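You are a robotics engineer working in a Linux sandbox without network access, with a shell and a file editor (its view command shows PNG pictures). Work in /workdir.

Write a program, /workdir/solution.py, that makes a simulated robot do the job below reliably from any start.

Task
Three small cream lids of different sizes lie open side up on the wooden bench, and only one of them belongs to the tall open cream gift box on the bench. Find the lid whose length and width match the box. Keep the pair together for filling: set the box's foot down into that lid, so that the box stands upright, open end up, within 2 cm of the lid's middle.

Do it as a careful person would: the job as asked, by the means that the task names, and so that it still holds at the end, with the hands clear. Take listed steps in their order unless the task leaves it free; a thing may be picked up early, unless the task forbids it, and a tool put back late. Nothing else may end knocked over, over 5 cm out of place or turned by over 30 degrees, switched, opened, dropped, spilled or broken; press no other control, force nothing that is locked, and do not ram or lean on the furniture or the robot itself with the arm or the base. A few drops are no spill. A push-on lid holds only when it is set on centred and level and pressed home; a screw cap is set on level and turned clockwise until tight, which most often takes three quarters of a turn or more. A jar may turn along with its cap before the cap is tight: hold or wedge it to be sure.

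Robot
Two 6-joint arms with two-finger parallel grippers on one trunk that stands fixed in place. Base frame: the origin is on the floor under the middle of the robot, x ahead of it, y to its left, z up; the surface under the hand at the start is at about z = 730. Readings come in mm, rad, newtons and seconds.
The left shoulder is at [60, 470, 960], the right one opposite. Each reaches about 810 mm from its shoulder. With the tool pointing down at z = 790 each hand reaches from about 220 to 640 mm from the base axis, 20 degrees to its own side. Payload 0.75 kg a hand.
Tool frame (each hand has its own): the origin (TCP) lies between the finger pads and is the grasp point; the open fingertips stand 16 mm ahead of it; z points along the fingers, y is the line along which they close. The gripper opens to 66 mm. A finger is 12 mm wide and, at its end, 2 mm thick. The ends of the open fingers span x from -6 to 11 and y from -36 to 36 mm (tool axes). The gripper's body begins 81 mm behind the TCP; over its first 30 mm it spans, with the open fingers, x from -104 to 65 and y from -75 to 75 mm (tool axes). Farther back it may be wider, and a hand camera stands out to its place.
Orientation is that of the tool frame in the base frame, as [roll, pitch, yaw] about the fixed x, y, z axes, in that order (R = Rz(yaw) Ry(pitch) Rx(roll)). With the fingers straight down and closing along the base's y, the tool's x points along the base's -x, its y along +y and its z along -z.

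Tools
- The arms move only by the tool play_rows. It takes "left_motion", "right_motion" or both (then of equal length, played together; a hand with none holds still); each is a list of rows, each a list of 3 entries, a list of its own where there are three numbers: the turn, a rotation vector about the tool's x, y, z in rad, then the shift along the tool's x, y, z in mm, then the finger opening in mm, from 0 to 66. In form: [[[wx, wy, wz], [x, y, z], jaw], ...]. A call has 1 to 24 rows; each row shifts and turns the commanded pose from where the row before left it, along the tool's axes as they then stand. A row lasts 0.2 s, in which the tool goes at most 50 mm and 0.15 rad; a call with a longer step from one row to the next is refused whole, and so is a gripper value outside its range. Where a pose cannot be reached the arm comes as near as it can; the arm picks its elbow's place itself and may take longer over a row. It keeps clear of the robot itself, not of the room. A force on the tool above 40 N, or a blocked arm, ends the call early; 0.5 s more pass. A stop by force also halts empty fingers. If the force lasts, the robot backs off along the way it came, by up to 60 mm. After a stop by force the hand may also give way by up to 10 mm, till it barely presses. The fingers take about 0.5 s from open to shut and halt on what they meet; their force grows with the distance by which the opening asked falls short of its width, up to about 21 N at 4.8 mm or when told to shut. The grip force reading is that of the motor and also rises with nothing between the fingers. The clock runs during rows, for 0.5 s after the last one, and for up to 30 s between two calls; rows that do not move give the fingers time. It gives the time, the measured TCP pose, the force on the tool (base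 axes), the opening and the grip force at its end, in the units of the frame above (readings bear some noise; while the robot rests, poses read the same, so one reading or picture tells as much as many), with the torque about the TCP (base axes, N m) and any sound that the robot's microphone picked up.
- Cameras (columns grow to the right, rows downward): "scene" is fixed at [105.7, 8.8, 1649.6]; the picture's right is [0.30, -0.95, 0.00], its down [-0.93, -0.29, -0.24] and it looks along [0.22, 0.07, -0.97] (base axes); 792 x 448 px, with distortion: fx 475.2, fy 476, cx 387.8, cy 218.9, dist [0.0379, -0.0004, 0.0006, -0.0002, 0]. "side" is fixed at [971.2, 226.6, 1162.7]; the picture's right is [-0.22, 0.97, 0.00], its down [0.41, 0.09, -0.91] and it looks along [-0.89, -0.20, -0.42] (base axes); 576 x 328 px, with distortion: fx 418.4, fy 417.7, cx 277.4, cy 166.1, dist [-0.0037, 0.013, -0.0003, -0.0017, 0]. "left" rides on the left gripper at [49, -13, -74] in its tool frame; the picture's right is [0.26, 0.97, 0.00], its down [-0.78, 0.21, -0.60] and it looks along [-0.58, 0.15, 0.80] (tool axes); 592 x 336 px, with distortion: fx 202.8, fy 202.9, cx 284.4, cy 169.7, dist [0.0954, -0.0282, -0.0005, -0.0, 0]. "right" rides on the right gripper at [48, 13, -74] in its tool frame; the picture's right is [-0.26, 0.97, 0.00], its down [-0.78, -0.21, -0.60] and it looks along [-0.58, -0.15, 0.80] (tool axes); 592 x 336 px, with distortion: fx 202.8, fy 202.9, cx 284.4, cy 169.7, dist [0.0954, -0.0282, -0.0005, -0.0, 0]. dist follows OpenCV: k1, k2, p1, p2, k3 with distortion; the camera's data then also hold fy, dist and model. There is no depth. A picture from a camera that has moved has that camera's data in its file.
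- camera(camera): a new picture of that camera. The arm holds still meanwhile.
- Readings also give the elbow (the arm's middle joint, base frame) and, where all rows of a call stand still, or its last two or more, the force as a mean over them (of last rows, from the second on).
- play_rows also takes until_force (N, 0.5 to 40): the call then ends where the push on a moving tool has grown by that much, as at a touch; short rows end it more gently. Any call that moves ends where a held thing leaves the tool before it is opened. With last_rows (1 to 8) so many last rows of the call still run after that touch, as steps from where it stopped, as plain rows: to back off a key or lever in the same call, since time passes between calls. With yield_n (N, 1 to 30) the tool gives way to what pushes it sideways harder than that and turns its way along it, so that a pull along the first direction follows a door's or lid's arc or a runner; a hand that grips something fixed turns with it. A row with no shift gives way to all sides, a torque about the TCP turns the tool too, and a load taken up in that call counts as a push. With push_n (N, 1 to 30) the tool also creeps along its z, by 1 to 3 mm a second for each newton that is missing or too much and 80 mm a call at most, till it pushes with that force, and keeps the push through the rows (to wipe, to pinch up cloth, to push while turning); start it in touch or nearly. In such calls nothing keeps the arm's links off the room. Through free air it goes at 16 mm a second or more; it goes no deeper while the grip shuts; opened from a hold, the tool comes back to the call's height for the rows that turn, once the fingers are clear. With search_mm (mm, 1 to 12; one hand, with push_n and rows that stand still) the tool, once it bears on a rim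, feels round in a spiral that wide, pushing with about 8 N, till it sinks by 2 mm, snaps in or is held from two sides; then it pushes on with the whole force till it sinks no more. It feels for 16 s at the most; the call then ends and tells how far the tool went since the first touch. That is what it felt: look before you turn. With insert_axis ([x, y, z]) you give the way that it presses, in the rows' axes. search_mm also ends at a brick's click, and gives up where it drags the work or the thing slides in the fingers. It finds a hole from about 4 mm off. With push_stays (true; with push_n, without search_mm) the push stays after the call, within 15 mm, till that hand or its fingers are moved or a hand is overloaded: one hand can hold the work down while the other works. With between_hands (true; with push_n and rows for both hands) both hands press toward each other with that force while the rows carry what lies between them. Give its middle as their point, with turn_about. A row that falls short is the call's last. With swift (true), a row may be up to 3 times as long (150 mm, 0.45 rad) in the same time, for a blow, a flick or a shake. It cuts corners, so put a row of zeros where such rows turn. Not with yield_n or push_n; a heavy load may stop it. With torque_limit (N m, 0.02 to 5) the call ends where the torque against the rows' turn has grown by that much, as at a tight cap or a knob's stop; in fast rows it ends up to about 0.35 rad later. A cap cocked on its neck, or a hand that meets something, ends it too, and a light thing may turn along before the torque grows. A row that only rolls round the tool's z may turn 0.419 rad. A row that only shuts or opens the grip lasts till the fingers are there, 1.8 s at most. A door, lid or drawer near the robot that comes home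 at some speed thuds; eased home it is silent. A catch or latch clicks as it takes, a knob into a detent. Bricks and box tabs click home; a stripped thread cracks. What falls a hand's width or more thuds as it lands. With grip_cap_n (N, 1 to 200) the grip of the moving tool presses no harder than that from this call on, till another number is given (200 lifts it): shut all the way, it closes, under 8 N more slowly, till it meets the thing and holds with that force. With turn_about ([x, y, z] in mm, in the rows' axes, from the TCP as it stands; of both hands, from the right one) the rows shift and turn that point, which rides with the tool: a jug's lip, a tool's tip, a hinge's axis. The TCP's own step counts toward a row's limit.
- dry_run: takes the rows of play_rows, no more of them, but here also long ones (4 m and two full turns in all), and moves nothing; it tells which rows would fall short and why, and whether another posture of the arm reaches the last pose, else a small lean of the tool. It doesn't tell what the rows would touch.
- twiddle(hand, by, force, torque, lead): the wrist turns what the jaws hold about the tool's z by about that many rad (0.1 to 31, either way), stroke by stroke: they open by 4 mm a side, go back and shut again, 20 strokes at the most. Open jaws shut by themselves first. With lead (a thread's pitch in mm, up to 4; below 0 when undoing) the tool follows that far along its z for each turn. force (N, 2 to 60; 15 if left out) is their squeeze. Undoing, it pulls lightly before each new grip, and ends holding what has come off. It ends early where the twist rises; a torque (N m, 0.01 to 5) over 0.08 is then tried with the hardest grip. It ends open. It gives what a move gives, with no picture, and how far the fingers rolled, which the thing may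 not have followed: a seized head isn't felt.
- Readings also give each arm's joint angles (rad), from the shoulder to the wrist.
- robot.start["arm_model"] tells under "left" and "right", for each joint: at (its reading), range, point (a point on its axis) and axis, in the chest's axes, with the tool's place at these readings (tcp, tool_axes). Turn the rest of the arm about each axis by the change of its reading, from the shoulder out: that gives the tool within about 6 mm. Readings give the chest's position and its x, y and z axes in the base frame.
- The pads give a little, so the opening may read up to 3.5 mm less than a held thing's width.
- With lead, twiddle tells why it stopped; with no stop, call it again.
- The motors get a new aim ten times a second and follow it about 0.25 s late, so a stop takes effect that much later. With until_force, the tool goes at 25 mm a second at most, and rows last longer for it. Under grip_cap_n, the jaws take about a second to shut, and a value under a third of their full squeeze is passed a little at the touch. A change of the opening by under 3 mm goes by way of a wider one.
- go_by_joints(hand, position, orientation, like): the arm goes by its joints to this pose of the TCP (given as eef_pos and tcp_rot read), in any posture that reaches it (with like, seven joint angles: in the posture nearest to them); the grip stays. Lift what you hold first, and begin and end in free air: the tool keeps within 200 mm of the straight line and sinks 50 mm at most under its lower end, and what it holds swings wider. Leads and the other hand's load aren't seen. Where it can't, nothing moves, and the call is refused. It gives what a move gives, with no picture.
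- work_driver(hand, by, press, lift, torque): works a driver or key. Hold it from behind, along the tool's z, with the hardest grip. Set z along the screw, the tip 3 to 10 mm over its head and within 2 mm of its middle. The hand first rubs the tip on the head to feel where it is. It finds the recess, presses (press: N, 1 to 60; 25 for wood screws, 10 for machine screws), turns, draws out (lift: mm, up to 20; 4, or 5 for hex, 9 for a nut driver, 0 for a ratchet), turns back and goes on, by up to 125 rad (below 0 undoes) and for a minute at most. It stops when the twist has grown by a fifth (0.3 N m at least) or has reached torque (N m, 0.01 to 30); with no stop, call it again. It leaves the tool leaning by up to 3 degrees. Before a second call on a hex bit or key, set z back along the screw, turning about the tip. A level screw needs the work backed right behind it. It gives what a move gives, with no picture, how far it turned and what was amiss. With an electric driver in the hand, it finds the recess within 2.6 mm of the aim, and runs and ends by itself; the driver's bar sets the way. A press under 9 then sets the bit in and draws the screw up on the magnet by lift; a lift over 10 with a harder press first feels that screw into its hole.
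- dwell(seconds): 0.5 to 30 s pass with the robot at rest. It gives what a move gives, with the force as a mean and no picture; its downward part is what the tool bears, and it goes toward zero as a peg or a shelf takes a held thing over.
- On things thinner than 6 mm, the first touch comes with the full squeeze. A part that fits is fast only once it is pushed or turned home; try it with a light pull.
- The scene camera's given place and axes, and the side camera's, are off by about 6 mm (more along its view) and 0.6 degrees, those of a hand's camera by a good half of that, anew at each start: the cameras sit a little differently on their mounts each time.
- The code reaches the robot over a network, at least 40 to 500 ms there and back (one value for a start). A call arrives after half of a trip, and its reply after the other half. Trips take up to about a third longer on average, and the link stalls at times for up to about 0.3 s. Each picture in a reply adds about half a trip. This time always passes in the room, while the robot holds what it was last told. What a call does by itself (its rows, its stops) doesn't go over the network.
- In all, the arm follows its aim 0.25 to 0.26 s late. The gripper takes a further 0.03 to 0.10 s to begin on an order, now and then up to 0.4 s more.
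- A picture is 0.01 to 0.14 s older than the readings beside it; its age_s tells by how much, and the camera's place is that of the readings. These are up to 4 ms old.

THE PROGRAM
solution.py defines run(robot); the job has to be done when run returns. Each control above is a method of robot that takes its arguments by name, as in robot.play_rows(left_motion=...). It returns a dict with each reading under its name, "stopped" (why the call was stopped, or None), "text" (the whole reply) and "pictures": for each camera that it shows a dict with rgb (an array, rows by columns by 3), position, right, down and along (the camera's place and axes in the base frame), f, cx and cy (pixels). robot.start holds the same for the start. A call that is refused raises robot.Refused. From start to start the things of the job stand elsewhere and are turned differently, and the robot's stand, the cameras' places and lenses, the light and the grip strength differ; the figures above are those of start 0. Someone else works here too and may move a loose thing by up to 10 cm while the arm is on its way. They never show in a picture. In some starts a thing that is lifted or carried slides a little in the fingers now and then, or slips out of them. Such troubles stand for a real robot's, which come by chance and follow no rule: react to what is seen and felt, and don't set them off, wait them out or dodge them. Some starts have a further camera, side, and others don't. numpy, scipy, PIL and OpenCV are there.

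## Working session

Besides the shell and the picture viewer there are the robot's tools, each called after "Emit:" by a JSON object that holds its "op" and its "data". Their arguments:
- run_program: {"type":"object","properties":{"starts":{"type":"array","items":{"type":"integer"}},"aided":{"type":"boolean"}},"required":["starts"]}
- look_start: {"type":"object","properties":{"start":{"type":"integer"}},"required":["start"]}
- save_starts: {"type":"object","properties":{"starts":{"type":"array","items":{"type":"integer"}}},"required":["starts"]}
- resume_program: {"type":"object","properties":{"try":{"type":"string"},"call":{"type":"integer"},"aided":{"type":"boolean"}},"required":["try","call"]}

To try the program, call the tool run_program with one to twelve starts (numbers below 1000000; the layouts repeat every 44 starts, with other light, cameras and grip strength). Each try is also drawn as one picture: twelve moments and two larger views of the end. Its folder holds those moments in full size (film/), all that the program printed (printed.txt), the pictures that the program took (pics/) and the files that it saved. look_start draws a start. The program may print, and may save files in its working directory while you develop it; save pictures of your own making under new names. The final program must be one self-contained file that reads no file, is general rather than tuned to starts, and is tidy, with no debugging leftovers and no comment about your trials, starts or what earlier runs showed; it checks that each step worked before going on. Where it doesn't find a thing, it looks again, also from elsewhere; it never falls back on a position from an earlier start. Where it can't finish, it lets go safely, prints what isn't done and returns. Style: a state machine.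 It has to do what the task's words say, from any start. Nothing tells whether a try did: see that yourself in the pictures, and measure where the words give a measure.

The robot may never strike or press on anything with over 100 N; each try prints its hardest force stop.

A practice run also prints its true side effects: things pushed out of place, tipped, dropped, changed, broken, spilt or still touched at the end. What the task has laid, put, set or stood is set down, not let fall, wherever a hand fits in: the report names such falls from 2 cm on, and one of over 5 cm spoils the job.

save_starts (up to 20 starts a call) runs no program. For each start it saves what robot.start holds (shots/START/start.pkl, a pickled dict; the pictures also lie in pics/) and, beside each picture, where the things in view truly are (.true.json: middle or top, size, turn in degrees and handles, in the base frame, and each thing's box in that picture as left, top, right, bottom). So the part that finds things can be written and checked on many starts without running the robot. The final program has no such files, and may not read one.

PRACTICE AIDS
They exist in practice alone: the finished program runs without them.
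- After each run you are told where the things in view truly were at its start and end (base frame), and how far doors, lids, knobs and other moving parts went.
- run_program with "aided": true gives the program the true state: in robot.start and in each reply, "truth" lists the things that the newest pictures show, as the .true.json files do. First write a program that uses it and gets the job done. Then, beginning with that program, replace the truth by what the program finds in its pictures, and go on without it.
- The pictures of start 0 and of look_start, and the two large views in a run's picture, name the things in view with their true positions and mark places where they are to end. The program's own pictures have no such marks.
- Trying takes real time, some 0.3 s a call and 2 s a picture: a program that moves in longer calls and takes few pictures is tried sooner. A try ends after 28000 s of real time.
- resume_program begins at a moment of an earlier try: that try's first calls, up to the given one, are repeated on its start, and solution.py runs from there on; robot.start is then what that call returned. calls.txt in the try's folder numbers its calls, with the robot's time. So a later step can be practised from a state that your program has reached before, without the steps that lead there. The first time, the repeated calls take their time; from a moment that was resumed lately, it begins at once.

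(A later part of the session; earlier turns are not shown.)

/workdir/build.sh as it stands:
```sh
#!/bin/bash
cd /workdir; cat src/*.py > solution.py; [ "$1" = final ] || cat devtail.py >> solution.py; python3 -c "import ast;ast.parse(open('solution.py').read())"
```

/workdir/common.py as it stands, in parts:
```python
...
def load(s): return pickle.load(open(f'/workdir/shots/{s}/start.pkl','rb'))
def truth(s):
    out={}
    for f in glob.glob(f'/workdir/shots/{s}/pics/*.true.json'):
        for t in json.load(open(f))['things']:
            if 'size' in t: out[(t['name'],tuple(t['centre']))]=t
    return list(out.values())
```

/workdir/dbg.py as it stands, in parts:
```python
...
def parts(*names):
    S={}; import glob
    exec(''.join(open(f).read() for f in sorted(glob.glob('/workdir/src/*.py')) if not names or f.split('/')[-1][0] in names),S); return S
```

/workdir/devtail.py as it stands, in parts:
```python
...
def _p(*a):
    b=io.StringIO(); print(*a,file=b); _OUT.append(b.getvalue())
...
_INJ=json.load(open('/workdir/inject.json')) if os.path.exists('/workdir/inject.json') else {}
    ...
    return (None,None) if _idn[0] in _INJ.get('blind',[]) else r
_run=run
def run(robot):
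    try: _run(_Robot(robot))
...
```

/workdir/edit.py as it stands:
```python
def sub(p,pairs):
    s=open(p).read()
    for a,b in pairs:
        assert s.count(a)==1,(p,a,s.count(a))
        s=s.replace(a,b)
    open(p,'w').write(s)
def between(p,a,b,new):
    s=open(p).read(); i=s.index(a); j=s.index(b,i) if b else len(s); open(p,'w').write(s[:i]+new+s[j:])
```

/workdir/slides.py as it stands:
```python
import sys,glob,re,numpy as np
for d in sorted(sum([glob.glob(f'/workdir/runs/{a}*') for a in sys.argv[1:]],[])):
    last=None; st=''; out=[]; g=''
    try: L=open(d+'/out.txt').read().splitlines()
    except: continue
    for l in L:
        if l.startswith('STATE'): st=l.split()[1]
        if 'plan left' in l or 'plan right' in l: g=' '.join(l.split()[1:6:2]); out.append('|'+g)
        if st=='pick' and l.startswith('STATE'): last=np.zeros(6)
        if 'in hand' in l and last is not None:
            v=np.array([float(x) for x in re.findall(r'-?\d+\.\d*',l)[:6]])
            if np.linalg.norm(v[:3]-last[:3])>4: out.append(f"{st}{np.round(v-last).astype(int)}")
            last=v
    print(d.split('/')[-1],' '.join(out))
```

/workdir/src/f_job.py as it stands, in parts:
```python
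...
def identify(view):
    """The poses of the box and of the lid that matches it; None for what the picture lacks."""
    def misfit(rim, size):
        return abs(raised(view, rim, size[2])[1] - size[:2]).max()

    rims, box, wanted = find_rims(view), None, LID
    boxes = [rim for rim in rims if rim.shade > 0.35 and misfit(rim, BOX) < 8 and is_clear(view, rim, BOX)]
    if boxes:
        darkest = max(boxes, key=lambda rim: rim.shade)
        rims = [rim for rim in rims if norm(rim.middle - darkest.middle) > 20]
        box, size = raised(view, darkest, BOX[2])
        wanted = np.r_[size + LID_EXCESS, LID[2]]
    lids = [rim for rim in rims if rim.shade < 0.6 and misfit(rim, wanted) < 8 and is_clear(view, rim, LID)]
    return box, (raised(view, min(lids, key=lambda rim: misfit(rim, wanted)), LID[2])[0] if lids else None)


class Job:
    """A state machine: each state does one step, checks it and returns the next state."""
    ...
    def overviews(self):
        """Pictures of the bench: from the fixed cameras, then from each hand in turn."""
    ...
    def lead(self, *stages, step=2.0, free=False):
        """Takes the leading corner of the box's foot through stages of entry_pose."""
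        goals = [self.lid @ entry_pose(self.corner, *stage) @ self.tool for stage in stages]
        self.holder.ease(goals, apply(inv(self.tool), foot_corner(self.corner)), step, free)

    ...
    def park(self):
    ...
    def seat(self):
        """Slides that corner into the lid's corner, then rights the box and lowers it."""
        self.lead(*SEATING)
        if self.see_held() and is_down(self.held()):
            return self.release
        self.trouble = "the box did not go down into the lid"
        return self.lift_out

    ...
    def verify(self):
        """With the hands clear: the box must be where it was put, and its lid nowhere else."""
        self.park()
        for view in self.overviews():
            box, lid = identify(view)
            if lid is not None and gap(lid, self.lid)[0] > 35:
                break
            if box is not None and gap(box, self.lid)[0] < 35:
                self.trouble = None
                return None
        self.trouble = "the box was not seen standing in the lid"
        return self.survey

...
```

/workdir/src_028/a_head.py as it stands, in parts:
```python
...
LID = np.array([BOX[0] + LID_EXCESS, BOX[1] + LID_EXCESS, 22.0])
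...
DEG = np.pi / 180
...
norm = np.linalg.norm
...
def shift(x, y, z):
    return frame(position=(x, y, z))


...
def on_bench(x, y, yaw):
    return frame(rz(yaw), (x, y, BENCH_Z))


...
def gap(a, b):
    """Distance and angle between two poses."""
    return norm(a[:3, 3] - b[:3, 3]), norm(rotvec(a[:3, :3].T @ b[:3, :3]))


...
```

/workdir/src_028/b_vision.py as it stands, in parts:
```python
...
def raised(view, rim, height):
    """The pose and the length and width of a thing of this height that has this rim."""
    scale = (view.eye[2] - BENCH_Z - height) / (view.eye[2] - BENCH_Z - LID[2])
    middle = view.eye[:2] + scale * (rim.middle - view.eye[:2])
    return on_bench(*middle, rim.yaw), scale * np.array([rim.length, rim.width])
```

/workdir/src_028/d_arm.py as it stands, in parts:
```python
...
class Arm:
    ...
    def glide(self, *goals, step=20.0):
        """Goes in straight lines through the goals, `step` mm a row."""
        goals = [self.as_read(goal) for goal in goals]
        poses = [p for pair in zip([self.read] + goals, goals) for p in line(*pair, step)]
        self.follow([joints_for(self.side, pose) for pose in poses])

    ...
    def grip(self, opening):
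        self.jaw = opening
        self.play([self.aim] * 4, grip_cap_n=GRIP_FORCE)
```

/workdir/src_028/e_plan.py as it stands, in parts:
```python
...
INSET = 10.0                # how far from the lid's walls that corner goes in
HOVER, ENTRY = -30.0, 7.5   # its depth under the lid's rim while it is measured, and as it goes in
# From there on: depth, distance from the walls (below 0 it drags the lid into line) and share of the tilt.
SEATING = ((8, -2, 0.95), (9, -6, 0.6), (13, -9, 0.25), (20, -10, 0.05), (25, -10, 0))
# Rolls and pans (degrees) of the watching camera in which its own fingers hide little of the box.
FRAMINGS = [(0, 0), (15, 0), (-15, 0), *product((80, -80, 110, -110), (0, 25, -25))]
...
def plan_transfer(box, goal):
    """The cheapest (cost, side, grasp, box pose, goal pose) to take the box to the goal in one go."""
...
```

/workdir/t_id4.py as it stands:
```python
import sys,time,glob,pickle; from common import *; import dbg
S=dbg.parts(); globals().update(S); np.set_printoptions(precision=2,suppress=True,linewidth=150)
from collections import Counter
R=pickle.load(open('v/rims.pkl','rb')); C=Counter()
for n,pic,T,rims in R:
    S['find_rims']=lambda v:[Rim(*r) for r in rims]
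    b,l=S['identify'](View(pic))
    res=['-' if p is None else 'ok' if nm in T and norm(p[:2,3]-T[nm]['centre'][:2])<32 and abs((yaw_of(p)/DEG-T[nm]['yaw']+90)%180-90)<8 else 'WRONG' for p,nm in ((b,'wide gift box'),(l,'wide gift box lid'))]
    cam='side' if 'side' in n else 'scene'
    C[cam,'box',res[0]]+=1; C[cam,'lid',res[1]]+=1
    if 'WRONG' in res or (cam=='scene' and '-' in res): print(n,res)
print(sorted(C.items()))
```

Emit:
{"op": "run_program", "data": {"starts": [880003], "aided": true}}

```text
start 880003: the program ran to its end; ended at 110 s after 52 calls; force stops 0; side effects: none; picture: runs/034_start880003/film.png
truly, at the start (base frame, mm): wide gift box middle [296.0, 43.0, 786.0], turned -45.0 degrees; wide gift box lid middle [441.0, -17.0, 741.0], turned 144.0 degrees; maroon gift box lid middle [398.0, -97.0, 736.0], turned -45.0 degrees; slim gift box lid middle [285.0, 200.0, 741.0], turned -45.0 degrees; front right blank near short wall middle [417.0, 198.0, 731.0], turned to 0.0 degrees (shut 0.0, open 90.0); front left blank near short wall middle [303.0, 312.0, 731.0], turned to 0.0 degrees (shut 0.0, open 90.0); box blank middle [467.0, 241.0, 731.0], turned -49.0 degrees; front right blank left long wall middle [427.0, 286.0, 731.0], turned to 0.0 degrees (shut 0.0, open 90.0); front left blank right long wall middle [391.0, 321.0, 731.0], turned to 0.0 degrees (shut 0.0, open 90.0); front right blank right long wall middle [506.0, 195.0, 731.0], turned to 0.0 degrees (shut 0.0, open 90.0); box blank middle [346.0, 361.0, 731.0], turned -42.0 degrees; front right blank far short wall middle [516.0, 283.0, 731.0], turned to 0.0 degrees (shut 0.0, open 90.0); taped tray middle [569.0, 124.0, 739.0], turned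 -41.0 degrees; front left blank left long wall middle [302.0, 401.0, 731.0], turned to 0.0 degrees (shut 0.0, open 90.0); front left blank far short wall middle [390.0, 409.0, 731.0], turned to 0.0 degrees (shut 0.0, open 90.0); rear right blank near short wall middle [553.0, 331.0, 731.0], turned to 0.0 degrees (shut 0.0, open 90.0)
truly, at the end (base frame, mm): wide gift box middle [449.0, 1.0, 788.0], turned -34.0 degrees; wide gift box lid middle [448.0, 1.0, 741.0], turned 146.0 degrees; batch card middle [198.0, 467.0, 731.0], turned -45.0 degrees; front left blank left long wall middle [302.0, 401.0, 731.0], turned to 0.0 degrees (shut 0.0, open 90.0); box blank middle [346.0, 361.0, 731.0], turned -42.0 degrees; front left blank near short wall middle [303.0, 312.0, 731.0], turned to 0.0 degrees (shut 0.0, open 90.0); front left blank right long wall middle [391.0, 321.0, 731.0], turned to 0.0 degrees (shut 0.0, open 90.0); front right blank left long wall middle [427.0, 286.0, 731.0], turned to 0.0 degrees (shut 0.0, open 90.0); slim gift box lid middle [285.0, 200.0, 741.0], turned -45.0 degrees; box blank middle [467.0, 241.0, 731.0], turned -49.0 degrees; front right blank far short wall middle [516.0, 283.0, 731.0], turned to 0.0 degrees (shut 0.0, open 90.0)
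truly, parts that move: front right blank near short wall turns from 0 (shut) to 90 (open) degrees: 0 at the start, 0 to 0 on the way, 0 at the end; front left blank near short wall turns from 0 (shut) to 90 (open) degrees: 0 at the start, 0 to 0 on the way, 0 at the end; front right blank left long wall turns from 0 (shut) to 90 (open) degrees: 0 at the start, 0 to 0 on the way, 0 at the end; front left blank right long wall turns from 0 (shut) to 90 (open) degrees: 0 at the start, 0 to 0 on the way, 0 at the end; front right blank right long wall turns from 0 (shut) to 90 (open) degrees: 0 at the start, 0 to 0 on the way, 0 at the end; front right blank far short wall turns from 0 (shut) to 90 (open) degrees: 0 at the start, 0 to 0 on the way, 0 at the end; front left blank left long wall turns from 0 (shut) to 90 (open) degrees: 0 at the start, 0 to 0 on the way, 0 at the end; front left blank far short wall turns from 0 (shut) to 90 (open) degrees: 0 at the start, 0 to 0 on the way, 0 at the end
Done: the box stands in its lid.
survey plan approach pick carry tilt measure enter seat release inspect verify
```

```bash
cd /workdir && python3 - <<'E'
from edit import *
sub('src/f_job.py',[('''    return box, (raised(view, min(lids, key=lambda rim: misfit(rim, wanted)), LID[2])[0] if lids else None)
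''','''    best = max(lids, key=lambda rim: rim.score - misfit(rim, wanted) / 20, default=None)
    return box, (None if best is None else raised(view, best, LID[2])[0])
'''),
('''        """With the hands clear: the box must be where it was put, and its lid nowhere else."""
        self.park()
        for view in self.overviews():
            box, lid = identify(view)
            if lid is not None and gap(lid, self.lid)[0] > 35:
                break
''','''        """With the hands clear, the box must still stand where it was put."""
        self.park()
        for view in self.overviews():
            box, _ = identify(view)
''')])
sub('devtail.py',[('''_run=run
''','''if _INJ.get('never_down'): is_down=lambda b:False
if _INJ.get('drop'):
    _sh3=Job.see_held; _dr=[0]
    def _drop(self,*a):
        if _state[0]==_INJ['drop'] and not _dr[0]:
            _dr[0]=1; _p('   INJECT drop'); self.holder.grip(self.grasp.opening); self.holder.grip(0)
        return _sh3(self,*a)
    Job.see_held=_drop
_run=run
''')])
E
python3 t_id4.py; echo '{"never_down":1}' > inject.json; ./build.sh
```

```text
s18scene ['-', 'ok']
s28scene ['ok', '-']
s109scene ['ok', '-']
s142scene ['-', 'ok']
[(('scene', 'box', '-'), 2), (('scene', 'box', 'ok'), 139), (('scene', 'lid', '-'), 2), (('scene', 'lid', 'ok'), 139), (('side', 'box', '-'), 84), (('side', 'box', 'ok'), 8), (('side', 'lid', '-'), 15), (('side', 'lid', 'ok'), 77)]
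```

Emit:
{"op": "run_program", "data": {"starts": [500023], "aided": true}}

```text
start 500023: the program ran to its end; ended at 446 s after 197 calls; force stops 0; side effects: gift box lid was pushed out of place; picture: runs/035_start500023/film.png
truly, at the start (base frame, mm): wide gift box middle [423.0, 75.0, 786.0], turned -45.0 degrees; wide gift box lid middle [583.0, -135.0, 741.0], turned -175.0 degrees; slim gift box lid middle [355.0, 129.0, 741.0], turned -45.0 degrees; front left blank near short wall middle [374.0, 242.0, 731.0], turned to 0.0 degrees (shut 0.0, open 90.0); front right blank near short wall middle [488.0, 127.0, 731.0], turned to 0.0 degrees (shut 0.0, open 90.0); box blank middle [417.0, 290.0, 731.0], turned -42.0 degrees; front left blank right long wall middle [462.0, 250.0, 731.0], turned to 0.0 degrees (shut 0.0, open 90.0); maroon gift box lid middle [469.0, -168.0, 736.0], turned -45.0 degrees; front left blank left long wall middle [372.0, 330.0, 731.0], turned to 0.0 degrees (shut 0.0, open 90.0); front right blank left long wall middle [498.0, 215.0, 731.0], turned to 0.0 degrees (shut 0.0, open 90.0); box blank middle [537.0, 170.0, 731.0], turned -49.0 degrees; front left blank far short wall middle [461.0, 338.0, 731.0], turned to 0.0 degrees (shut 0.0, open 90.0); batch card middle [269.0, 396.0, 731.0], turned -45.0 degrees; front right blank right long wall middle [577.0, 125.0, 731.0], turned to 0.0 degrees (shut 0.0, open 90.0); front right blank far short wall middle [586.0, 213.0, 731.0], turned to 0.0 degrees (shut 0.0, open 90.0); top bench blank near short wall middle [528.0, 398.0, 735.0], turned to -0.0 degrees (shut 0.0, open 90.0)
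truly, at the end (base frame, mm): wide gift box middle [421.0, 77.0, 786.0], turned -45.0 degrees; wide gift box lid middle [553.0, -212.0, 741.0], turned 177.0 degrees; batch card middle [269.0, 396.0, 731.0], turned -45.0 degrees; ink pad middle [205.0, 544.0, 738.0], turned -45.0 degrees; bone folder middle [364.0, 485.0, 733.0], turned -37.0 degrees; rubber stamp middle [155.0, 636.0, 769.0], turned -45.0 degrees; front left blank left long wall middle [372.0, 330.0, 731.0], turned to 0.0 degrees (shut 0.0, open 90.0); banded bundle of 20 blanks middle [481.0, 580.0, 750.0], turned -43.0 degrees; front left blank far short wall middle [461.0, 338.0, 731.0], turned to 0.0 degrees (shut 0.0, open 90.0); box blank middle [417.0, 290.0, 731.0], turned -42.0 degrees; stay tape reel middle [325.0, 721.0, 739.0], turned -45.0 degrees; front left blank near short wall middle [374.0, 242.0, 731.0], turned to 0.0 degrees (shut 0.0, open 90.0); top bench blank left long wall middle [529.0, 487.0, 735.0], turned to -0.0 degrees (shut 0.0, open 90.0); top bench blank near short wall middle [528.0, 398.0, 735.0], turned to -0.0 degrees (shut 0.0, open 90.0); middle bench blank near short wall middle [527.0, 400.0, 733.0], turned to 0.0 degrees (shut 0.0, open 90.0); bottom bench blank near short wall middle [527.0, 399.0, 731.0], turned to 0.0 degrees (shut 0.0, open 90.0)
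truly, parts that move: front left blank near short wall turns from 0 (shut) to 90 (open) degrees: 0 at the start, 0 to 0 on the way, 0 at the end; front right blank near short wall turns from 0 (shut) to 90 (open) degrees: 0 at the start, 0 to 0 on the way, 0 at the end; front left blank right long wall turns from 0 (shut) to 90 (open) degrees: 0 at the start, 0 to 0 on the way, 0 at the end; front left blank left long wall turns from 0 (shut) to 90 (open) degrees: 0 at the start, 0 to 0 on the way, 0 at the end; front right blank left long wall turns from 0 (shut) to 90 (open) degrees: 0 at the start, 0 to 0 on the way, 0 at the end; front left blank far short wall turns from 0 (shut) to 90 (open) degrees: 0 at the start, 0 to 0 on the way, 0 at the end; front right blank right long wall turns from 0 (shut) to 90 (open) degrees: 0 at the start, 0 to 0 on the way, 0 at the end; front right blank far short wall turns from 0 (shut) to 90 (open) degrees: 0 at the start, 0 to 0 on the way, 0 at the end
Not done: the box did not go down into the lid.
survey plan approach pick carry tilt measure enter seat lift_out tilt measure enter seat lift_out tilt measure enter seat lift_out tilt measure enter seat lift_out tilt measure enter seat lift_out tilt measure enter seat lift_out give_up put_back
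```

```bash
cd /workdir && echo '{}' > inject.json; python3 - <<'E'
import pickle,numpy as np
L=pickle.load(open('runs/035_start500023/log.pkl','rb')); last={}
for l in L:
    for t in l.get('reply',{}).get('truth',[]):
        if 'lid' in t['name']:
            c=np.array(t['centre'])
            if t['name'] not in last or np.linalg.norm(c-last[t['name']])>4: print(l['call'],l['state'],t['name'],c,t['yaw'],t['size']); last[t['name']]=c
E
ls runs/035_start500023 | head -30 | tr '\n' ' '; ls runs/035_start500023/film
```

```text
0  wide gift box lid [ 583. -135.  741.] -175.0 [95.0, 50.0, 22.0]
0  slim gift box lid [355. 129. 741.] -45.0 [42.0, 50.0, 22.0]
0  maroon gift box lid [ 469. -168.  736.] -45.0 [131.0, 31.0, 12.0]
29 carry maroon box lid [742. -49. 738.] -48.0 [115.0, 125.0, 16.0]
51 seat wide gift box lid [ 576. -141.  741.] -174.0 [95.0, 50.0, 22.0]
52 seat wide gift box lid [ 581. -146.  742.] -175.0 [95.0, 50.0, 22.0]
53 seat wide gift box lid [ 588. -146.  742.] -177.0 [95.0, 50.0, 22.0]
56 lift_out wide gift box lid [ 577. -145.  741.] -176.0 [95.0, 50.0, 22.0]
75 seat wide gift box lid [ 573. -152.  741.] -174.0 [95.0, 50.0, 22.0]
76 seat wide gift box lid [ 578. -154.  746.] -175.0 [95.0, 50.0, 22.0]
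77 seat wide gift box lid [ 583. -154.  743.] -177.0 [95.0, 50.0, 22.0]
80 lift_out wide gift box lid [ 577. -155.  741.] -176.0 [95.0, 50.0, 22.0]
100 seat wide gift box lid [ 575. -161.  741.] -176.0 [95.0, 50.0, 22.0]
101 seat wide gift box lid [ 573. -167.  741.] -177.0 [95.0, 50.0, 22.0]
125 seat wide gift box lid [ 570. -175.  741.] -177.0 [95.0, 50.0, 22.0]
126 seat wide gift box lid [ 568. -179.  741.] -179.0 [95.0, 50.0, 22.0]
130 lift_out maroon gift box lid [ 465. -170.  736.] -48.0 [131.0, 31.0, 12.0]
151 seat wide gift box lid [ 564. -188.  741.] -178.0 [95.0, 50.0, 22.0]
152 seat wide gift box lid [ 560. -195.  741.] 180.0 [95.0, 50.0, 22.0]
152 seat maroon gift box lid [ 460. -172.  736.] -53.0 [131.0, 31.0, 12.0]
177 seat wide gift box lid [ 557. -206.  741.] 179.0 [95.0, 50.0, 22.0]
178 seat wide gift box lid [ 556. -211.  741.] 177.0 [95.0, 50.0, 22.0]
179 seat maroon gift box lid [ 456. -173.  736.] -56.0 [131.0, 31.0, 12.0]
calls.txt film film.png fit00.jpg fit01.jpg fit02.jpg fit03.jpg fit04.jpg fit05.jpg fit06.jpg fit07.jpg fit08.jpg fit09.jpg fit10.jpg fit11.jpg fit12.jpg fit13.jpg fit14.jpg fit15.jpg fit16.jpg fit17.jpg fit18.jpg fit19.jpg fit20.jpg fit21.jpg fit22.jpg fit23.jpg fit24.jpg fit25.jpg fit26.jpg 00_0s.png
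01_20s.png
02_38s.png
03_60s.png
04_93s.png
05_122s.png
06_150s.png
07_189s.png
08_242s.png
09_304s.png
10_357s.png
11_446s.png
```

View /workdir/runs/035_start500023/film.png

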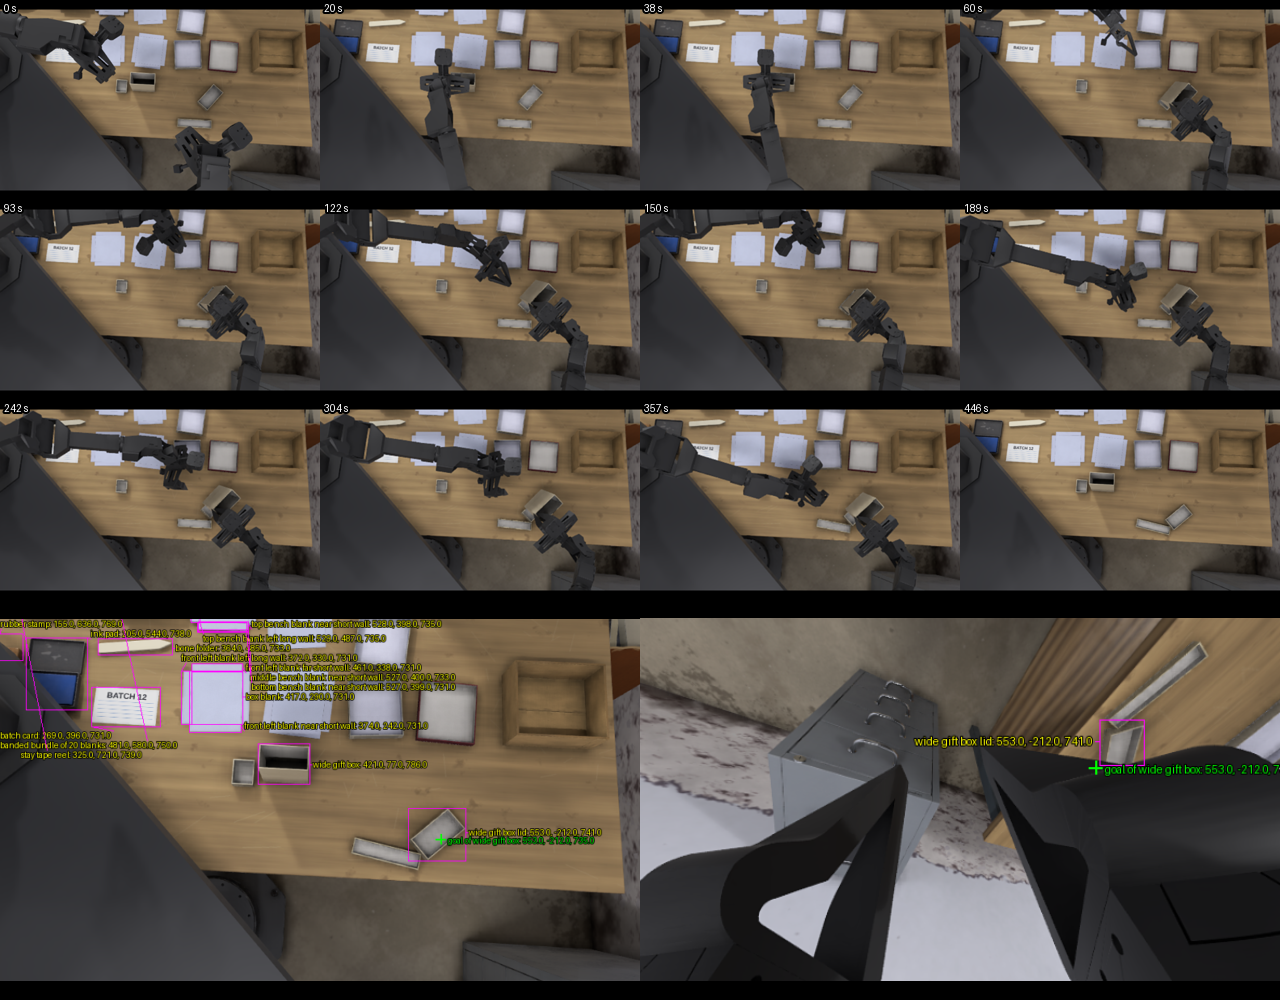

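```bash
cd /workdir && python3 - <<'E'
from edit import *
sub('src/e_plan.py',[('''SEATING = ((8, -2, 0.95), (9, -6, 0.6), (13, -9, 0.25), (20, -10, 0.05), (25, -10, 0))
''','''SEATING = ((8, -2, 0.95), (9, -6, 0.6), (13, -9, 0.25), (20, -DRAG, 0.05), (25, -DRAG, 0))
'''),('''HOVER, ENTRY = -30.0, 7.5 ''','''DRAG = 10.0                 # how far it then takes the lid along, by each wall
HOVER, ENTRY = -30.0, 7.5 ''')])
sub('src/f_job.py',[('''        self.lead(*SEATING)
''','''        self.lead(*SEATING)
        self.lid = self.lid @ shift(*DRAG * self.corner, 0)
''')])
E
echo '{"drop":"carry"}' > inject.json; ./build.sh
```

```text
(no output)
```

Emit:
{"op": "run_program", "data": {"starts": [44012], "aided": true}}

```text
start 44012: the program ran to its end; ended at 108 s after 55 calls; force stops 0; side effects: none; picture: runs/036_start44012/film.png
truly, at the start (base frame, mm): wide gift box middle [310.0, 33.0, 786.0], turned -45.0 degrees; wide gift box lid middle [445.0, 32.0, 741.0], turned 16.0 degrees; slim gift box lid middle [320.0, 164.0, 741.0], turned -45.0 degrees; front right blank near short wall middle [453.0, 162.0, 731.0], turned to 0.0 degrees (shut 0.0, open 90.0); front left blank near short wall middle [338.0, 277.0, 731.0], turned to 0.0 degrees (shut 0.0, open 90.0); maroon gift box lid middle [433.0, -133.0, 736.0], turned -45.0 degrees; front right blank left long wall middle [463.0, 250.0, 731.0], turned to 0.0 degrees (shut 0.0, open 90.0); front left blank right long wall middle [427.0, 285.0, 731.0], turned to 0.0 degrees (shut 0.0, open 90.0); box blank middle [502.0, 205.0, 731.0], turned -49.0 degrees; box blank middle [382.0, 325.0, 731.0], turned -42.0 degrees; front right blank right long wall middle [541.0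, 160.0, 731.0], turned to 0.0 degrees (shut 0.0, open 90.0); front left blank left long wall middle [337.0, 365.0, 731.0], turned to 0.0 degrees (shut 0.0, open 90.0); front right blank far short wall middle [551.0, 248.0, 731.0], turned to 0.0 degrees (shut 0.0, open 90.0); front left blank far short wall middle [425.0, 374.0, 731.0], turned to 0.0 degrees (shut 0.0, open 90.0); taped tray middle [605.0, 88.0, 739.0], turned -41.0 degrees; batch card middle [233.0, 431.0, 731.0], turned -45.0 degrees
truly, at the end (base frame, mm): wide gift box middle [430.0, 34.0, 788.0], turned 16.0 degrees; wide gift box lid middle [430.0, 34.0, 741.0], turned 17.0 degrees; batch card middle [233.0, 431.0, 731.0], turned -45.0 degrees; bone folder middle [329.0, 520.0, 733.0], turned -37.0 degrees; front left blank left long wall middle [337.0, 365.0, 731.0], turned to 0.0 degrees (shut 0.0, open 90.0); ink pad middle [170.0, 580.0, 738.0], turned -45.0 degrees; front left blank far short wall middle [425.0, 374.0, 731.0], turned to 0.0 degrees (shut 0.0, open 90.0); box blank middle [382.0, 325.0, 731.0], turned -42.0 degrees; banded bundle of 20 blanks middle [445.0, 615.0, 750.0], turned -43.0 degrees; front left blank near short wall middle [338.0, 277.0, 731.0], turned to 0.0 degrees (shut 0.0, open 90.0); top bench blank near short wall middle [493.0, 433.0, 735.0], turned to -0.0 degrees (shut 0.0, open 90.0); middle bench blank near short wall middle [491.0, 435.0, 733.0], turned to 0.0 degrees (shut 0.0, open 90.0); top bench blank left long wall middle [493.0, 522.0, 735.0], turned to -0.0 degrees (shut 0.0, open 90.0); bottom bench blank near short wall middle [492.0, 434.0, 731.0], turned to 0.0 degrees (shut 0.0, open 90.0); rubber stamp middle [120.0, 672.0, 769.0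], turned -45.0 degrees; front left blank right long wall middle [427.0, 285.0, 731.0], turned to 0.0 degrees (shut 0.0, open 90.0)
truly, parts that move: front right blank near short wall turns from 0 (shut) to 90 (open) degrees: 0 at the start, 0 to 0 on the way, 0 at the end; front left blank near short wall turns from 0 (shut) to 90 (open) degrees: 0 at the start, 0 to 0 on the way, 0 at the end; front right blank left long wall turns from 0 (shut) to 90 (open) degrees: 0 at the start, 0 to 0 on the way, 0 at the end; front left blank right long wall turns from 0 (shut) to 90 (open) degrees: 0 at the start, 0 to 0 on the way, 0 at the end; front right blank right long wall turns from 0 (shut) to 90 (open) degrees: 0 at the start, 0 to 0 on the way, 0 at the end; front left blank left long wall turns from 0 (shut) to 90 (open) degrees: 0 at the start, 0 to 0 on the way, 0 at the end; front right blank far short wall turns from 0 (shut) to 90 (open) degrees: 0 at the start, 0 to 0 on the way, 0 at the end; front left blank far short wall turns from 0 (shut) to 90 (open) degrees: 0 at the start, 0 to 0 on the way, 0 at the end
Done: the box stands in its lid.
survey plan approach pick carry tilt measure enter seat release inspect verify
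```

```bash
cd /workdir && grep -E "STATE|in hand|truth|INJECT|plan |HEARD|STOP" runs/036_start44012/out.txt | sed -n 1,36p | cut -c1-150; tail -22 devtail.py | head -16
```

```text
STATE survey call 0 
   truth@3 box [310  33 786] -45 t0 f0; box lid [445  32 741] 16 t0 f0;
STATE plan call 3 
   plan left width 44.0 lean 20 [ 0.  0. 81.] box [313.8  26.9] -45 lid [447.9  25.3] 18
STATE approach call 3 
STATE pick call 13 
   truth@17 box [310  32 787] -45 t0 f0; box lid [445  32 741] 16 t0 f0;
   in hand True [-0.6  0.5 -0.3] [-0.3  0.4  1. ] width 42.7
   truth@20 box [309  32 837] -45 t0 f50; box lid [445  32 741] 16 t0 f0;
   in hand True [-0.6  0.5 -0.3] [-0.3  0.4  1. ] width 42.7
STATE carry call 21 
   INJECT drop
   truth@25 box [448  32 798] 18 t14 f2; box lid [444  32 741] 16 t0 f0;
   in hand True [-22.6   0.9  32.6] [ -1.5 -12.8   1.6] width 42.9
STATE tilt call 26 
STATE measure call 28 
   truth@31 box [434  47 841] 19 t20 f44; box lid [444  31 741] 16 t0 f0;
   in hand True [-22.6   0.9  32.6] [ -1.5 -12.8   1.6] width 42.9
   truth@36 box [434  48 839] 19 t20 f42; box lid [444  31 741] 16 t0 f0;
   in hand True [-22.6   0.9  32.6] [ -1.5 -12.8   1.6] width 42.9
STATE enter call 38 
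   truth@40 box [438  42 828] 17 t21 f30; box lid [444  31 741] 16 t0 f0;
   in hand True [-22.6   0.9  32.6] [ -1.5 -12.8   1.6] width 42.9
STATE seat call 42 
   truth@46 box [429  34 788] 17 t0 f2; box lid [430  35 741] 17 t0 f0;
   in hand True [-22.6   0.9  32.6] [ -1.5 -12.8   1.6] width 42.9
STATE release call 47 
STATE inspect call 49 
   truth@50 box [430  34 788] 16 t0 f2; box lid [430  34 741] 17 t0 f0;
STATE verify call 50 
        for k in ('box','lid'):
            if k in _INJ:
                x,y,a=_INJ[k]; p=getattr(self,k); setattr(self,k,on_bench(p[0,3]+x,p[1,3]+y,yaw_of(p)+a*DEG)); _p('   INJECT',k,_INJ[k])
_wrap('plan',_inject)
_id=identify; _idn=[0]
def identify(view):
    r=_id(view); _idn[0]+=1
    _p('   identify',[None if p is None else np.r_[p[:2,3],yaw_of(p)/DEG] for p in r],'eye',view.eye)
    return (None,None) if _idn[0] in _INJ.get('blind',[]) else r
if _INJ.get('never_down'): is_down=lambda b:False
if _INJ.get('drop'):
    _sh3=Job.see_held; _dr=[0]
    def _drop(self,*a):
        if _state[0]==_INJ['drop'] and not _dr[0]:
            _dr[0]=1; _p('   INJECT drop'); self.holder.grip(self.grasp.opening); self.holder.grip(0)
        return _sh3(self,*a)
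```

```bash
cd /workdir && python3 - <<'E'
from edit import *
sub('devtail.py',[("self.holder.grip(self.grasp.opening); self.holder.grip(0)","self.holder.grip(self.grasp.opening); self.holder.glide(shift(0,0,35)@self.holder.pose); self.holder.grip(0)")])
E
echo '{"drop":"measure"}' > inject.json; ./build.sh
```

```text
(no output)
```

Emit:
{"op": "run_program", "data": {"starts": [4418], "aided": true}}

```text
start 4418: the program ran to its end; ended at 411 s after 138 calls; force stops 0; side effects: gift box tipped; gift box was dropped, not set down; picture: runs/037_start4418/film.png
truly, at the start (base frame, mm): wide gift box middle [401.0, 97.0, 786.0], turned -45.0 degrees; wide gift box lid middle [525.0, -74.0, 741.0], turned -93.0 degrees; maroon gift box lid middle [398.0, -97.0, 736.0], turned -45.0 degrees; slim gift box lid middle [285.0, 200.0, 741.0], turned -45.0 degrees; front right blank near short wall middle [418.0, 198.0, 731.0], turned to 0.0 degrees (shut 0.0, open 90.0); front left blank near short wall middle [303.0, 312.0, 731.0], turned to 0.0 degrees (shut 0.0, open 90.0); front right blank left long wall middle [427.0, 286.0, 731.0], turned to 0.0 degrees (shut 0.0, open 90.0); box blank middle [467.0, 240.0, 731.0], turned -49.0 degrees; front left blank right long wall middle [391.0, 320.0, 731.0], turned to 0.0 degrees (shut 0.0, open 90.0); front right blank right long wall middle [506.0, 195.0, 731.0], turned to 0.0 degrees (shut 0.0, open 90.0); box blank middle [346.0, 361.0, 731.0], turned -42.0 degrees; front right blank far short wall middle [516.0, 283.0, 731.0], turned to 0.0 degrees (shut 0.0, open 90.0); front left blank left long wall middle [302.0, 401.0, 731.0], turned to 0.0 degrees (shut 0.0, open 90.0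); taped tray middle [569.0, 124.0, 739.0], turned -41.0 degrees; front left blank far short wall middle [390.0, 409.0, 731.0], turned to 0.0 degrees (shut 0.0, open 90.0); rear right blank near short wall middle [553.0, 331.0, 731.0], turned to 0.0 degrees (shut 0.0, open 90.0)
truly, at the end (base frame, mm): wide gift box middle [485.0, -85.0, 772.0], turned -93.0 degrees; wide gift box lid middle [525.0, -74.0, 741.0], turned -93.0 degrees; batch card middle [198.0, 467.0, 731.0], turned -45.0 degrees; front left blank left long wall middle [302.0, 401.0, 731.0], turned to 0.0 degrees (shut 0.0, open 90.0); bone folder middle [293.0, 555.0, 733.0], turned -37.0 degrees; box blank middle [346.0, 361.0, 731.0], turned -42.0 degrees; front left blank far short wall middle [390.0, 409.0, 731.0], turned to 0.0 degrees (shut 0.0, open 90.0); front left blank near short wall middle [303.0, 312.0, 731.0], turned to 0.0 degrees (shut 0.0, open 90.0); top bench blank near short wall middle [458.0, 469.0, 735.0], turned to -0.0 degrees (shut 0.0, open 90.0); middle bench blank near short wall middle [456.0, 470.0, 733.0], turned to 0.0 degrees (shut 0.0, open 90.0); bottom bench blank near short wall middle [457.0, 469.0, 731.0], turned to 0.0 degrees (shut 0.0, open 90.0); front left blank right long wall middle [391.0, 320.0, 731.0], turned to 0.0 degrees (shut 0.0, open 90.0); ink pad middle [134.0, 615.0, 738.0], turned -45.0 degrees; top bench blank left long wall middle [458.0, 557.0, 735.0], turned to -0.0 degrees (shut 0.0, open 90.0); banded bundle of 20 blanks middle [410.0, 651.0, 750.0], turned -43.0 degrees; box blank middle [502.0, 516.0, 735.0], turned -43.0 degrees
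truly, parts that move: front right blank near short wall turns from 0 (shut) to 90 (open) degrees: 0 at the start, 0 to 0 on the way, 0 at the end; front left blank near short wall turns from 0 (shut) to 90 (open) degrees: 0 at the start, 0 to 0 on the way, 0 at the end; front right blank left long wall turns from 0 (shut) to 90 (open) degrees: 0 at the start, 0 to 0 on the way, 0 at the end; front left blank right long wall turns from 0 (shut) to 90 (open) degrees: 0 at the start, 0 to 0 on the way, 0 at the end; front right blank right long wall turns from 0 (shut) to 90 (open) degrees: 0 at the start, 0 to 0 on the way, 0 at the end; front right blank far short wall turns from 0 (shut) to 90 (open) degrees: 0 at the start, 0 to 0 on the way, 0 at the end; front left blank left long wall turns from 0 (shut) to 90 (open) degrees: 0 at the start, 0 to 0 on the way, 0 at the end; front left blank far short wall turns from 0 (shut) to 90 (open) degrees: 0 at the start, 0 to 0 on the way, 0 at the end
Not done: the box was not found.
survey plan approach pick carry tilt measure lost put_back survey survey survey survey survey give_up put_back
```

View /workdir/runs/037_start4418/film.png

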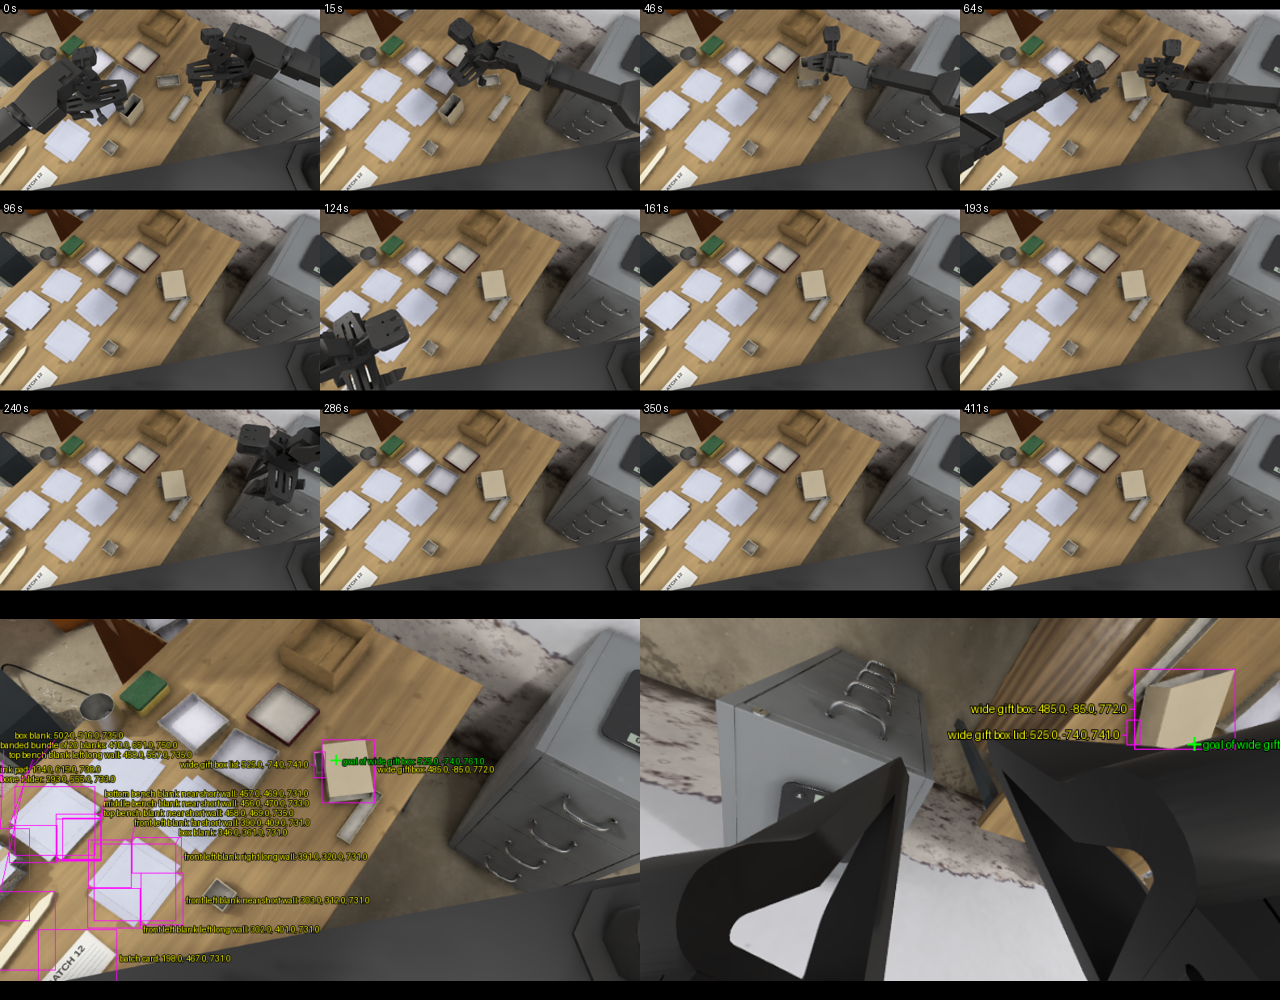

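```bash
cd /workdir && echo '{}' > inject.json; grep -E "identify|STATE|HEARD" runs/037_start4418/out.txt | sed -n 9,30p | cut -c1-150; python3 slides.py 03 2>&1 | tail -30
```

```text
STATE lost call 31 
STATE put_back call 31 the box slipped in the fingers
STATE survey call 31 
   identify [None, None] eye [  82.5   54.8 1598.1]
   identify [None, None] eye [ 535.8 -655.8 1216.5]
   identify [None, None] eye [ 242.2  247.8 1180.6]
   identify [None, None] eye [ 247.2 -239.3 1177.5]
   identify [None, None] eye [ 167.6  276.7 1181.1]
   identify [None, None] eye [ 170.5 -269.1 1176.9]
   identify [None, None] eye [ 330.6  216.7 1179.9]
   identify [None, None] eye [ 335.  -211.7 1177.1]
STATE survey call 58 the box was not found
   identify [None, None] eye [  82.5   54.8 1598.1]
   identify [None, None] eye [ 535.8 -655.8 1216.5]
   identify [None, None] eye [ 242.   246.3 1180.5]
   identify [None, None] eye [ 246.6 -239.6 1178.4]
   identify [None, None] eye [ 167.1  278.4 1180.9]
   identify [None, None] eye [ 170.8 -270.7 1177.1]
   identify [None, None] eye [ 330.   218.  1181.8]
   identify [None, None] eye [ 336.6 -212.9 1177.3]
STATE survey call 78 
   identify [None, None] eye [  82.5   54.8 1598.1]
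032_start148 |right 44.0 50 carry[ 1  0 10  0  2  0]
033_start67 |right 2.0 30
033_start68 |left 44.0 30
033_start69 |left 2.0 30
033_start70 |left 44.0 10
033_start72 |right 44.0 10 carry[0 0 4 0 0 0]
033_start73 |right 2.0 30
033_start74 |left 44.0 30
033_start75 |right 2.0 30 carry[ 0  1  4 -2  0  0]
034_start880003 |left 44.0 20 carry[0 0 4 0 0 0]
035_start500023 |right 2.0 30
036_start44012 |left 44.0 20 carry[-22   0  33  -1 -13   1]
037_start4418 |right 2.0 30 pick[ 1  2  4 -4  0  2]
```

```bash
cd /workdir && cat > t_mc.py <<'E'
import sys,time; from common import *; import dbg
from multiprocessing import Pool
from collections import Counter
S=dbg.parts(); globals().update(S); np.set_printoptions(precision=0,suppress=True,linewidth=150)
L=[]
for d in range(32):
    T={t['name']:t for t in truth(str(d))}; L.append(np.r_[T['wide gift box']['centre'][:2],T['wide gift box']['yaw'],T['wide gift box lid']['centre'][:2],T['wide gift box lid']['yaw']])
L=np.array(L)
def one(a):
    seed,mode=a; r=np.random.default_rng(seed)
    while 1:
        b=L[r.integers(32),:3].copy(); l=L[r.integers(32),3:].copy(); b[:2]+=r.normal(0,15,2); l[:2]+=r.normal(0,15,2); l[2]=r.uniform(-180,180)
        if mode:
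            t=r.uniform(0,7); m=r.uniform(30,100)*np.array([np.cos(t),np.sin(t)])
            if mode==1: b[:2]+=m; b[2]+=r.uniform(-30,30)
            else: l[:2]+=m
        if norm(b[:2]-l[:2])>100: break
    c,side,g,_,_=plan_transfer(on_bench(*b[:2],b[2]*DEG),on_bench(*l[:2],l[2]*DEG))
    return mode,b,l,c,side,None if g is None else (int(g.width),round(np.arccos(-g.tool[2,2])/DEG))
if __name__=='__main__':
    print(L.min(0),L.max(0))
    with Pool(2) as P: R=P.map(one,[(s+1000*m,m) for m in range(3) for s in range(150)])
    for m in range(3):
        Q=[r for r in R if r[0]==m]; print(m,sorted(Counter(r[5] for r in Q if r[5]).items()),'none',sum(r[4] is None for r in Q),'cost pct',np.percentile([min(r[3],99) for r in Q],[50,90,97]))
        for r in Q:
            if r[4] is None: print('   ',r[1],r[2])
E
time python3 t_mc.py
```

```text
[ 266.  -55.  -45.  402. -210. -179.] [531. 136. -45. 631.  88. 178.]
0 [((2, 10), 1), ((2, 15), 6), ((2, 20), 17), ((2, 25), 12), ((2, 30), 26), ((44, 0), 6), ((44, 10), 8), ((44, 20), 24), ((44, 30), 31), ((44, 40), 11)] none 8 cost pct [ 4. 10. 99.]
    [385.  71. -45.] [609. -38. -28.]
    [460. -38. -45.] [ 559.   -1. -127.]
    [429. 103. -45.] [603. -27. -95.]
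    [416.  47. -45.] [ 603.  -90. -164.]
    [348. 111. -45.] [ 639. -141. -135.]
    [396.  67. -45.] [ 585.  -52. -160.]
    [401.  50. -45.] [639. -78.  25.]
    [497. -43. -45.] [603. -15.  52.]
1 [((2, 10), 2), ((2, 15), 6), ((2, 20), 10), ((2, 25), 5), ((2, 30), 23), ((44, 10), 13), ((44, 15), 1), ((44, 20), 18), ((44, 30), 25), ((44, 40), 21), ((44, 50), 5), ((44, 60), 2)] none 19 cost pct [ 4. 99. 99.]
    [327. 151. -56.] [ 648. -140. -127.]
    [437. 148. -33.] [ 599. -129.   -6.]
    [461. 150. -45.] [ 623. -123.   74.]
    [335. 188. -62.] [ 587. -174.  -36.]
    [365.  74. -24.] [581.   2.  76.]
    [371. 121. -44.] [ 569.  -45. -129.]
    [610.  55. -22.] [ 533. -142.  -83.]
    [435.  38. -52.] [ 607.  -40. -144.]
    [496.  77. -43.] [ 590. -111.  126.]
    [567.  99. -19.] [ 582. -123.  -20.]
    [449. 114. -27.] [622. -56.   5.]
    [467. 111. -26.] [569. -35. -95.]
    [299. -74. -20.] [623. -58. 133.]
    [448. 186. -70.] [ 595. -128.  -10.]
    [309. 156. -49.] [ 577.  -41. -132.]
    [390. 146. -31.] [ 608. -129. -137.]
    [430. 134. -27.] [ 565. -166.   94.]
    [362.  54. -30.] [619. -45. -48.]
    [585.  19. -42.] [ 637. -201.   88.]
2 [((2, 15), 3), ((2, 20), 7), ((2, 25), 15), ((2, 30), 12), ((44, 0), 9), ((44, 10), 11), ((44, 20), 23), ((44, 30), 27), ((44, 40), 10), ((44, 50), 7)] none 26 cost pct [ 5. 99. 99.]
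    [248.  92. -45.] [621.  -9. -59.]
    [424.  57. -45.] [ 645.  -50. -129.]
    [285.  43. -45.] [711.  10. -93.]
    [418.  53. -45.] [ 578.  -55. -160.]
    [463. 151. -45.] [576. -74.  49.]
    [375. -32. -45.] [638.  61.  93.]
    [478.  33. -45.] [ 590.  -72. -147.]
    [311.  32. -45.] [616. -43. 114.]
    [486. -31. -45.] [665.  -6. -20.]
    [459. 159. -45.] [ 546. -133.  106.]
    [473. 133. -45.] [606. -46. 138.]
    [484. 136. -45.] [ 544.  -91. -145.]
    [490. -48. -45.] [647. -39. -18.]
    [474. 109. -45.] [ 606. -127.  137.]
    [464. -25. -45.] [627.   2.  -3.]
    [398. 104. -45.] [595. -34. -51.]
    [333.  82. -45.] [667. -69. -71.]
    [409.  86. -45.] [647. -65. -68.]
    [454. 121. -45.] [ 641. -199.  110.]
    [421.  79. -45.] [699. -65. -13.]
    [550.  14. -45.] [ 635. -205.   -8.]
    [444. -15. -45.] [ 642. -157.   44.]
    [259.  73. -45.] [698. -95. -24.]
    [399.  74. -45.] [ 660.  -29. -115.]
    [441.  32. -45.] [ 708.  -30. -142.]
    [432. 101. -45.] [634. -66. -43.]
real	0m16.720s
user	0m31.999s
sys	0m0.099s
```

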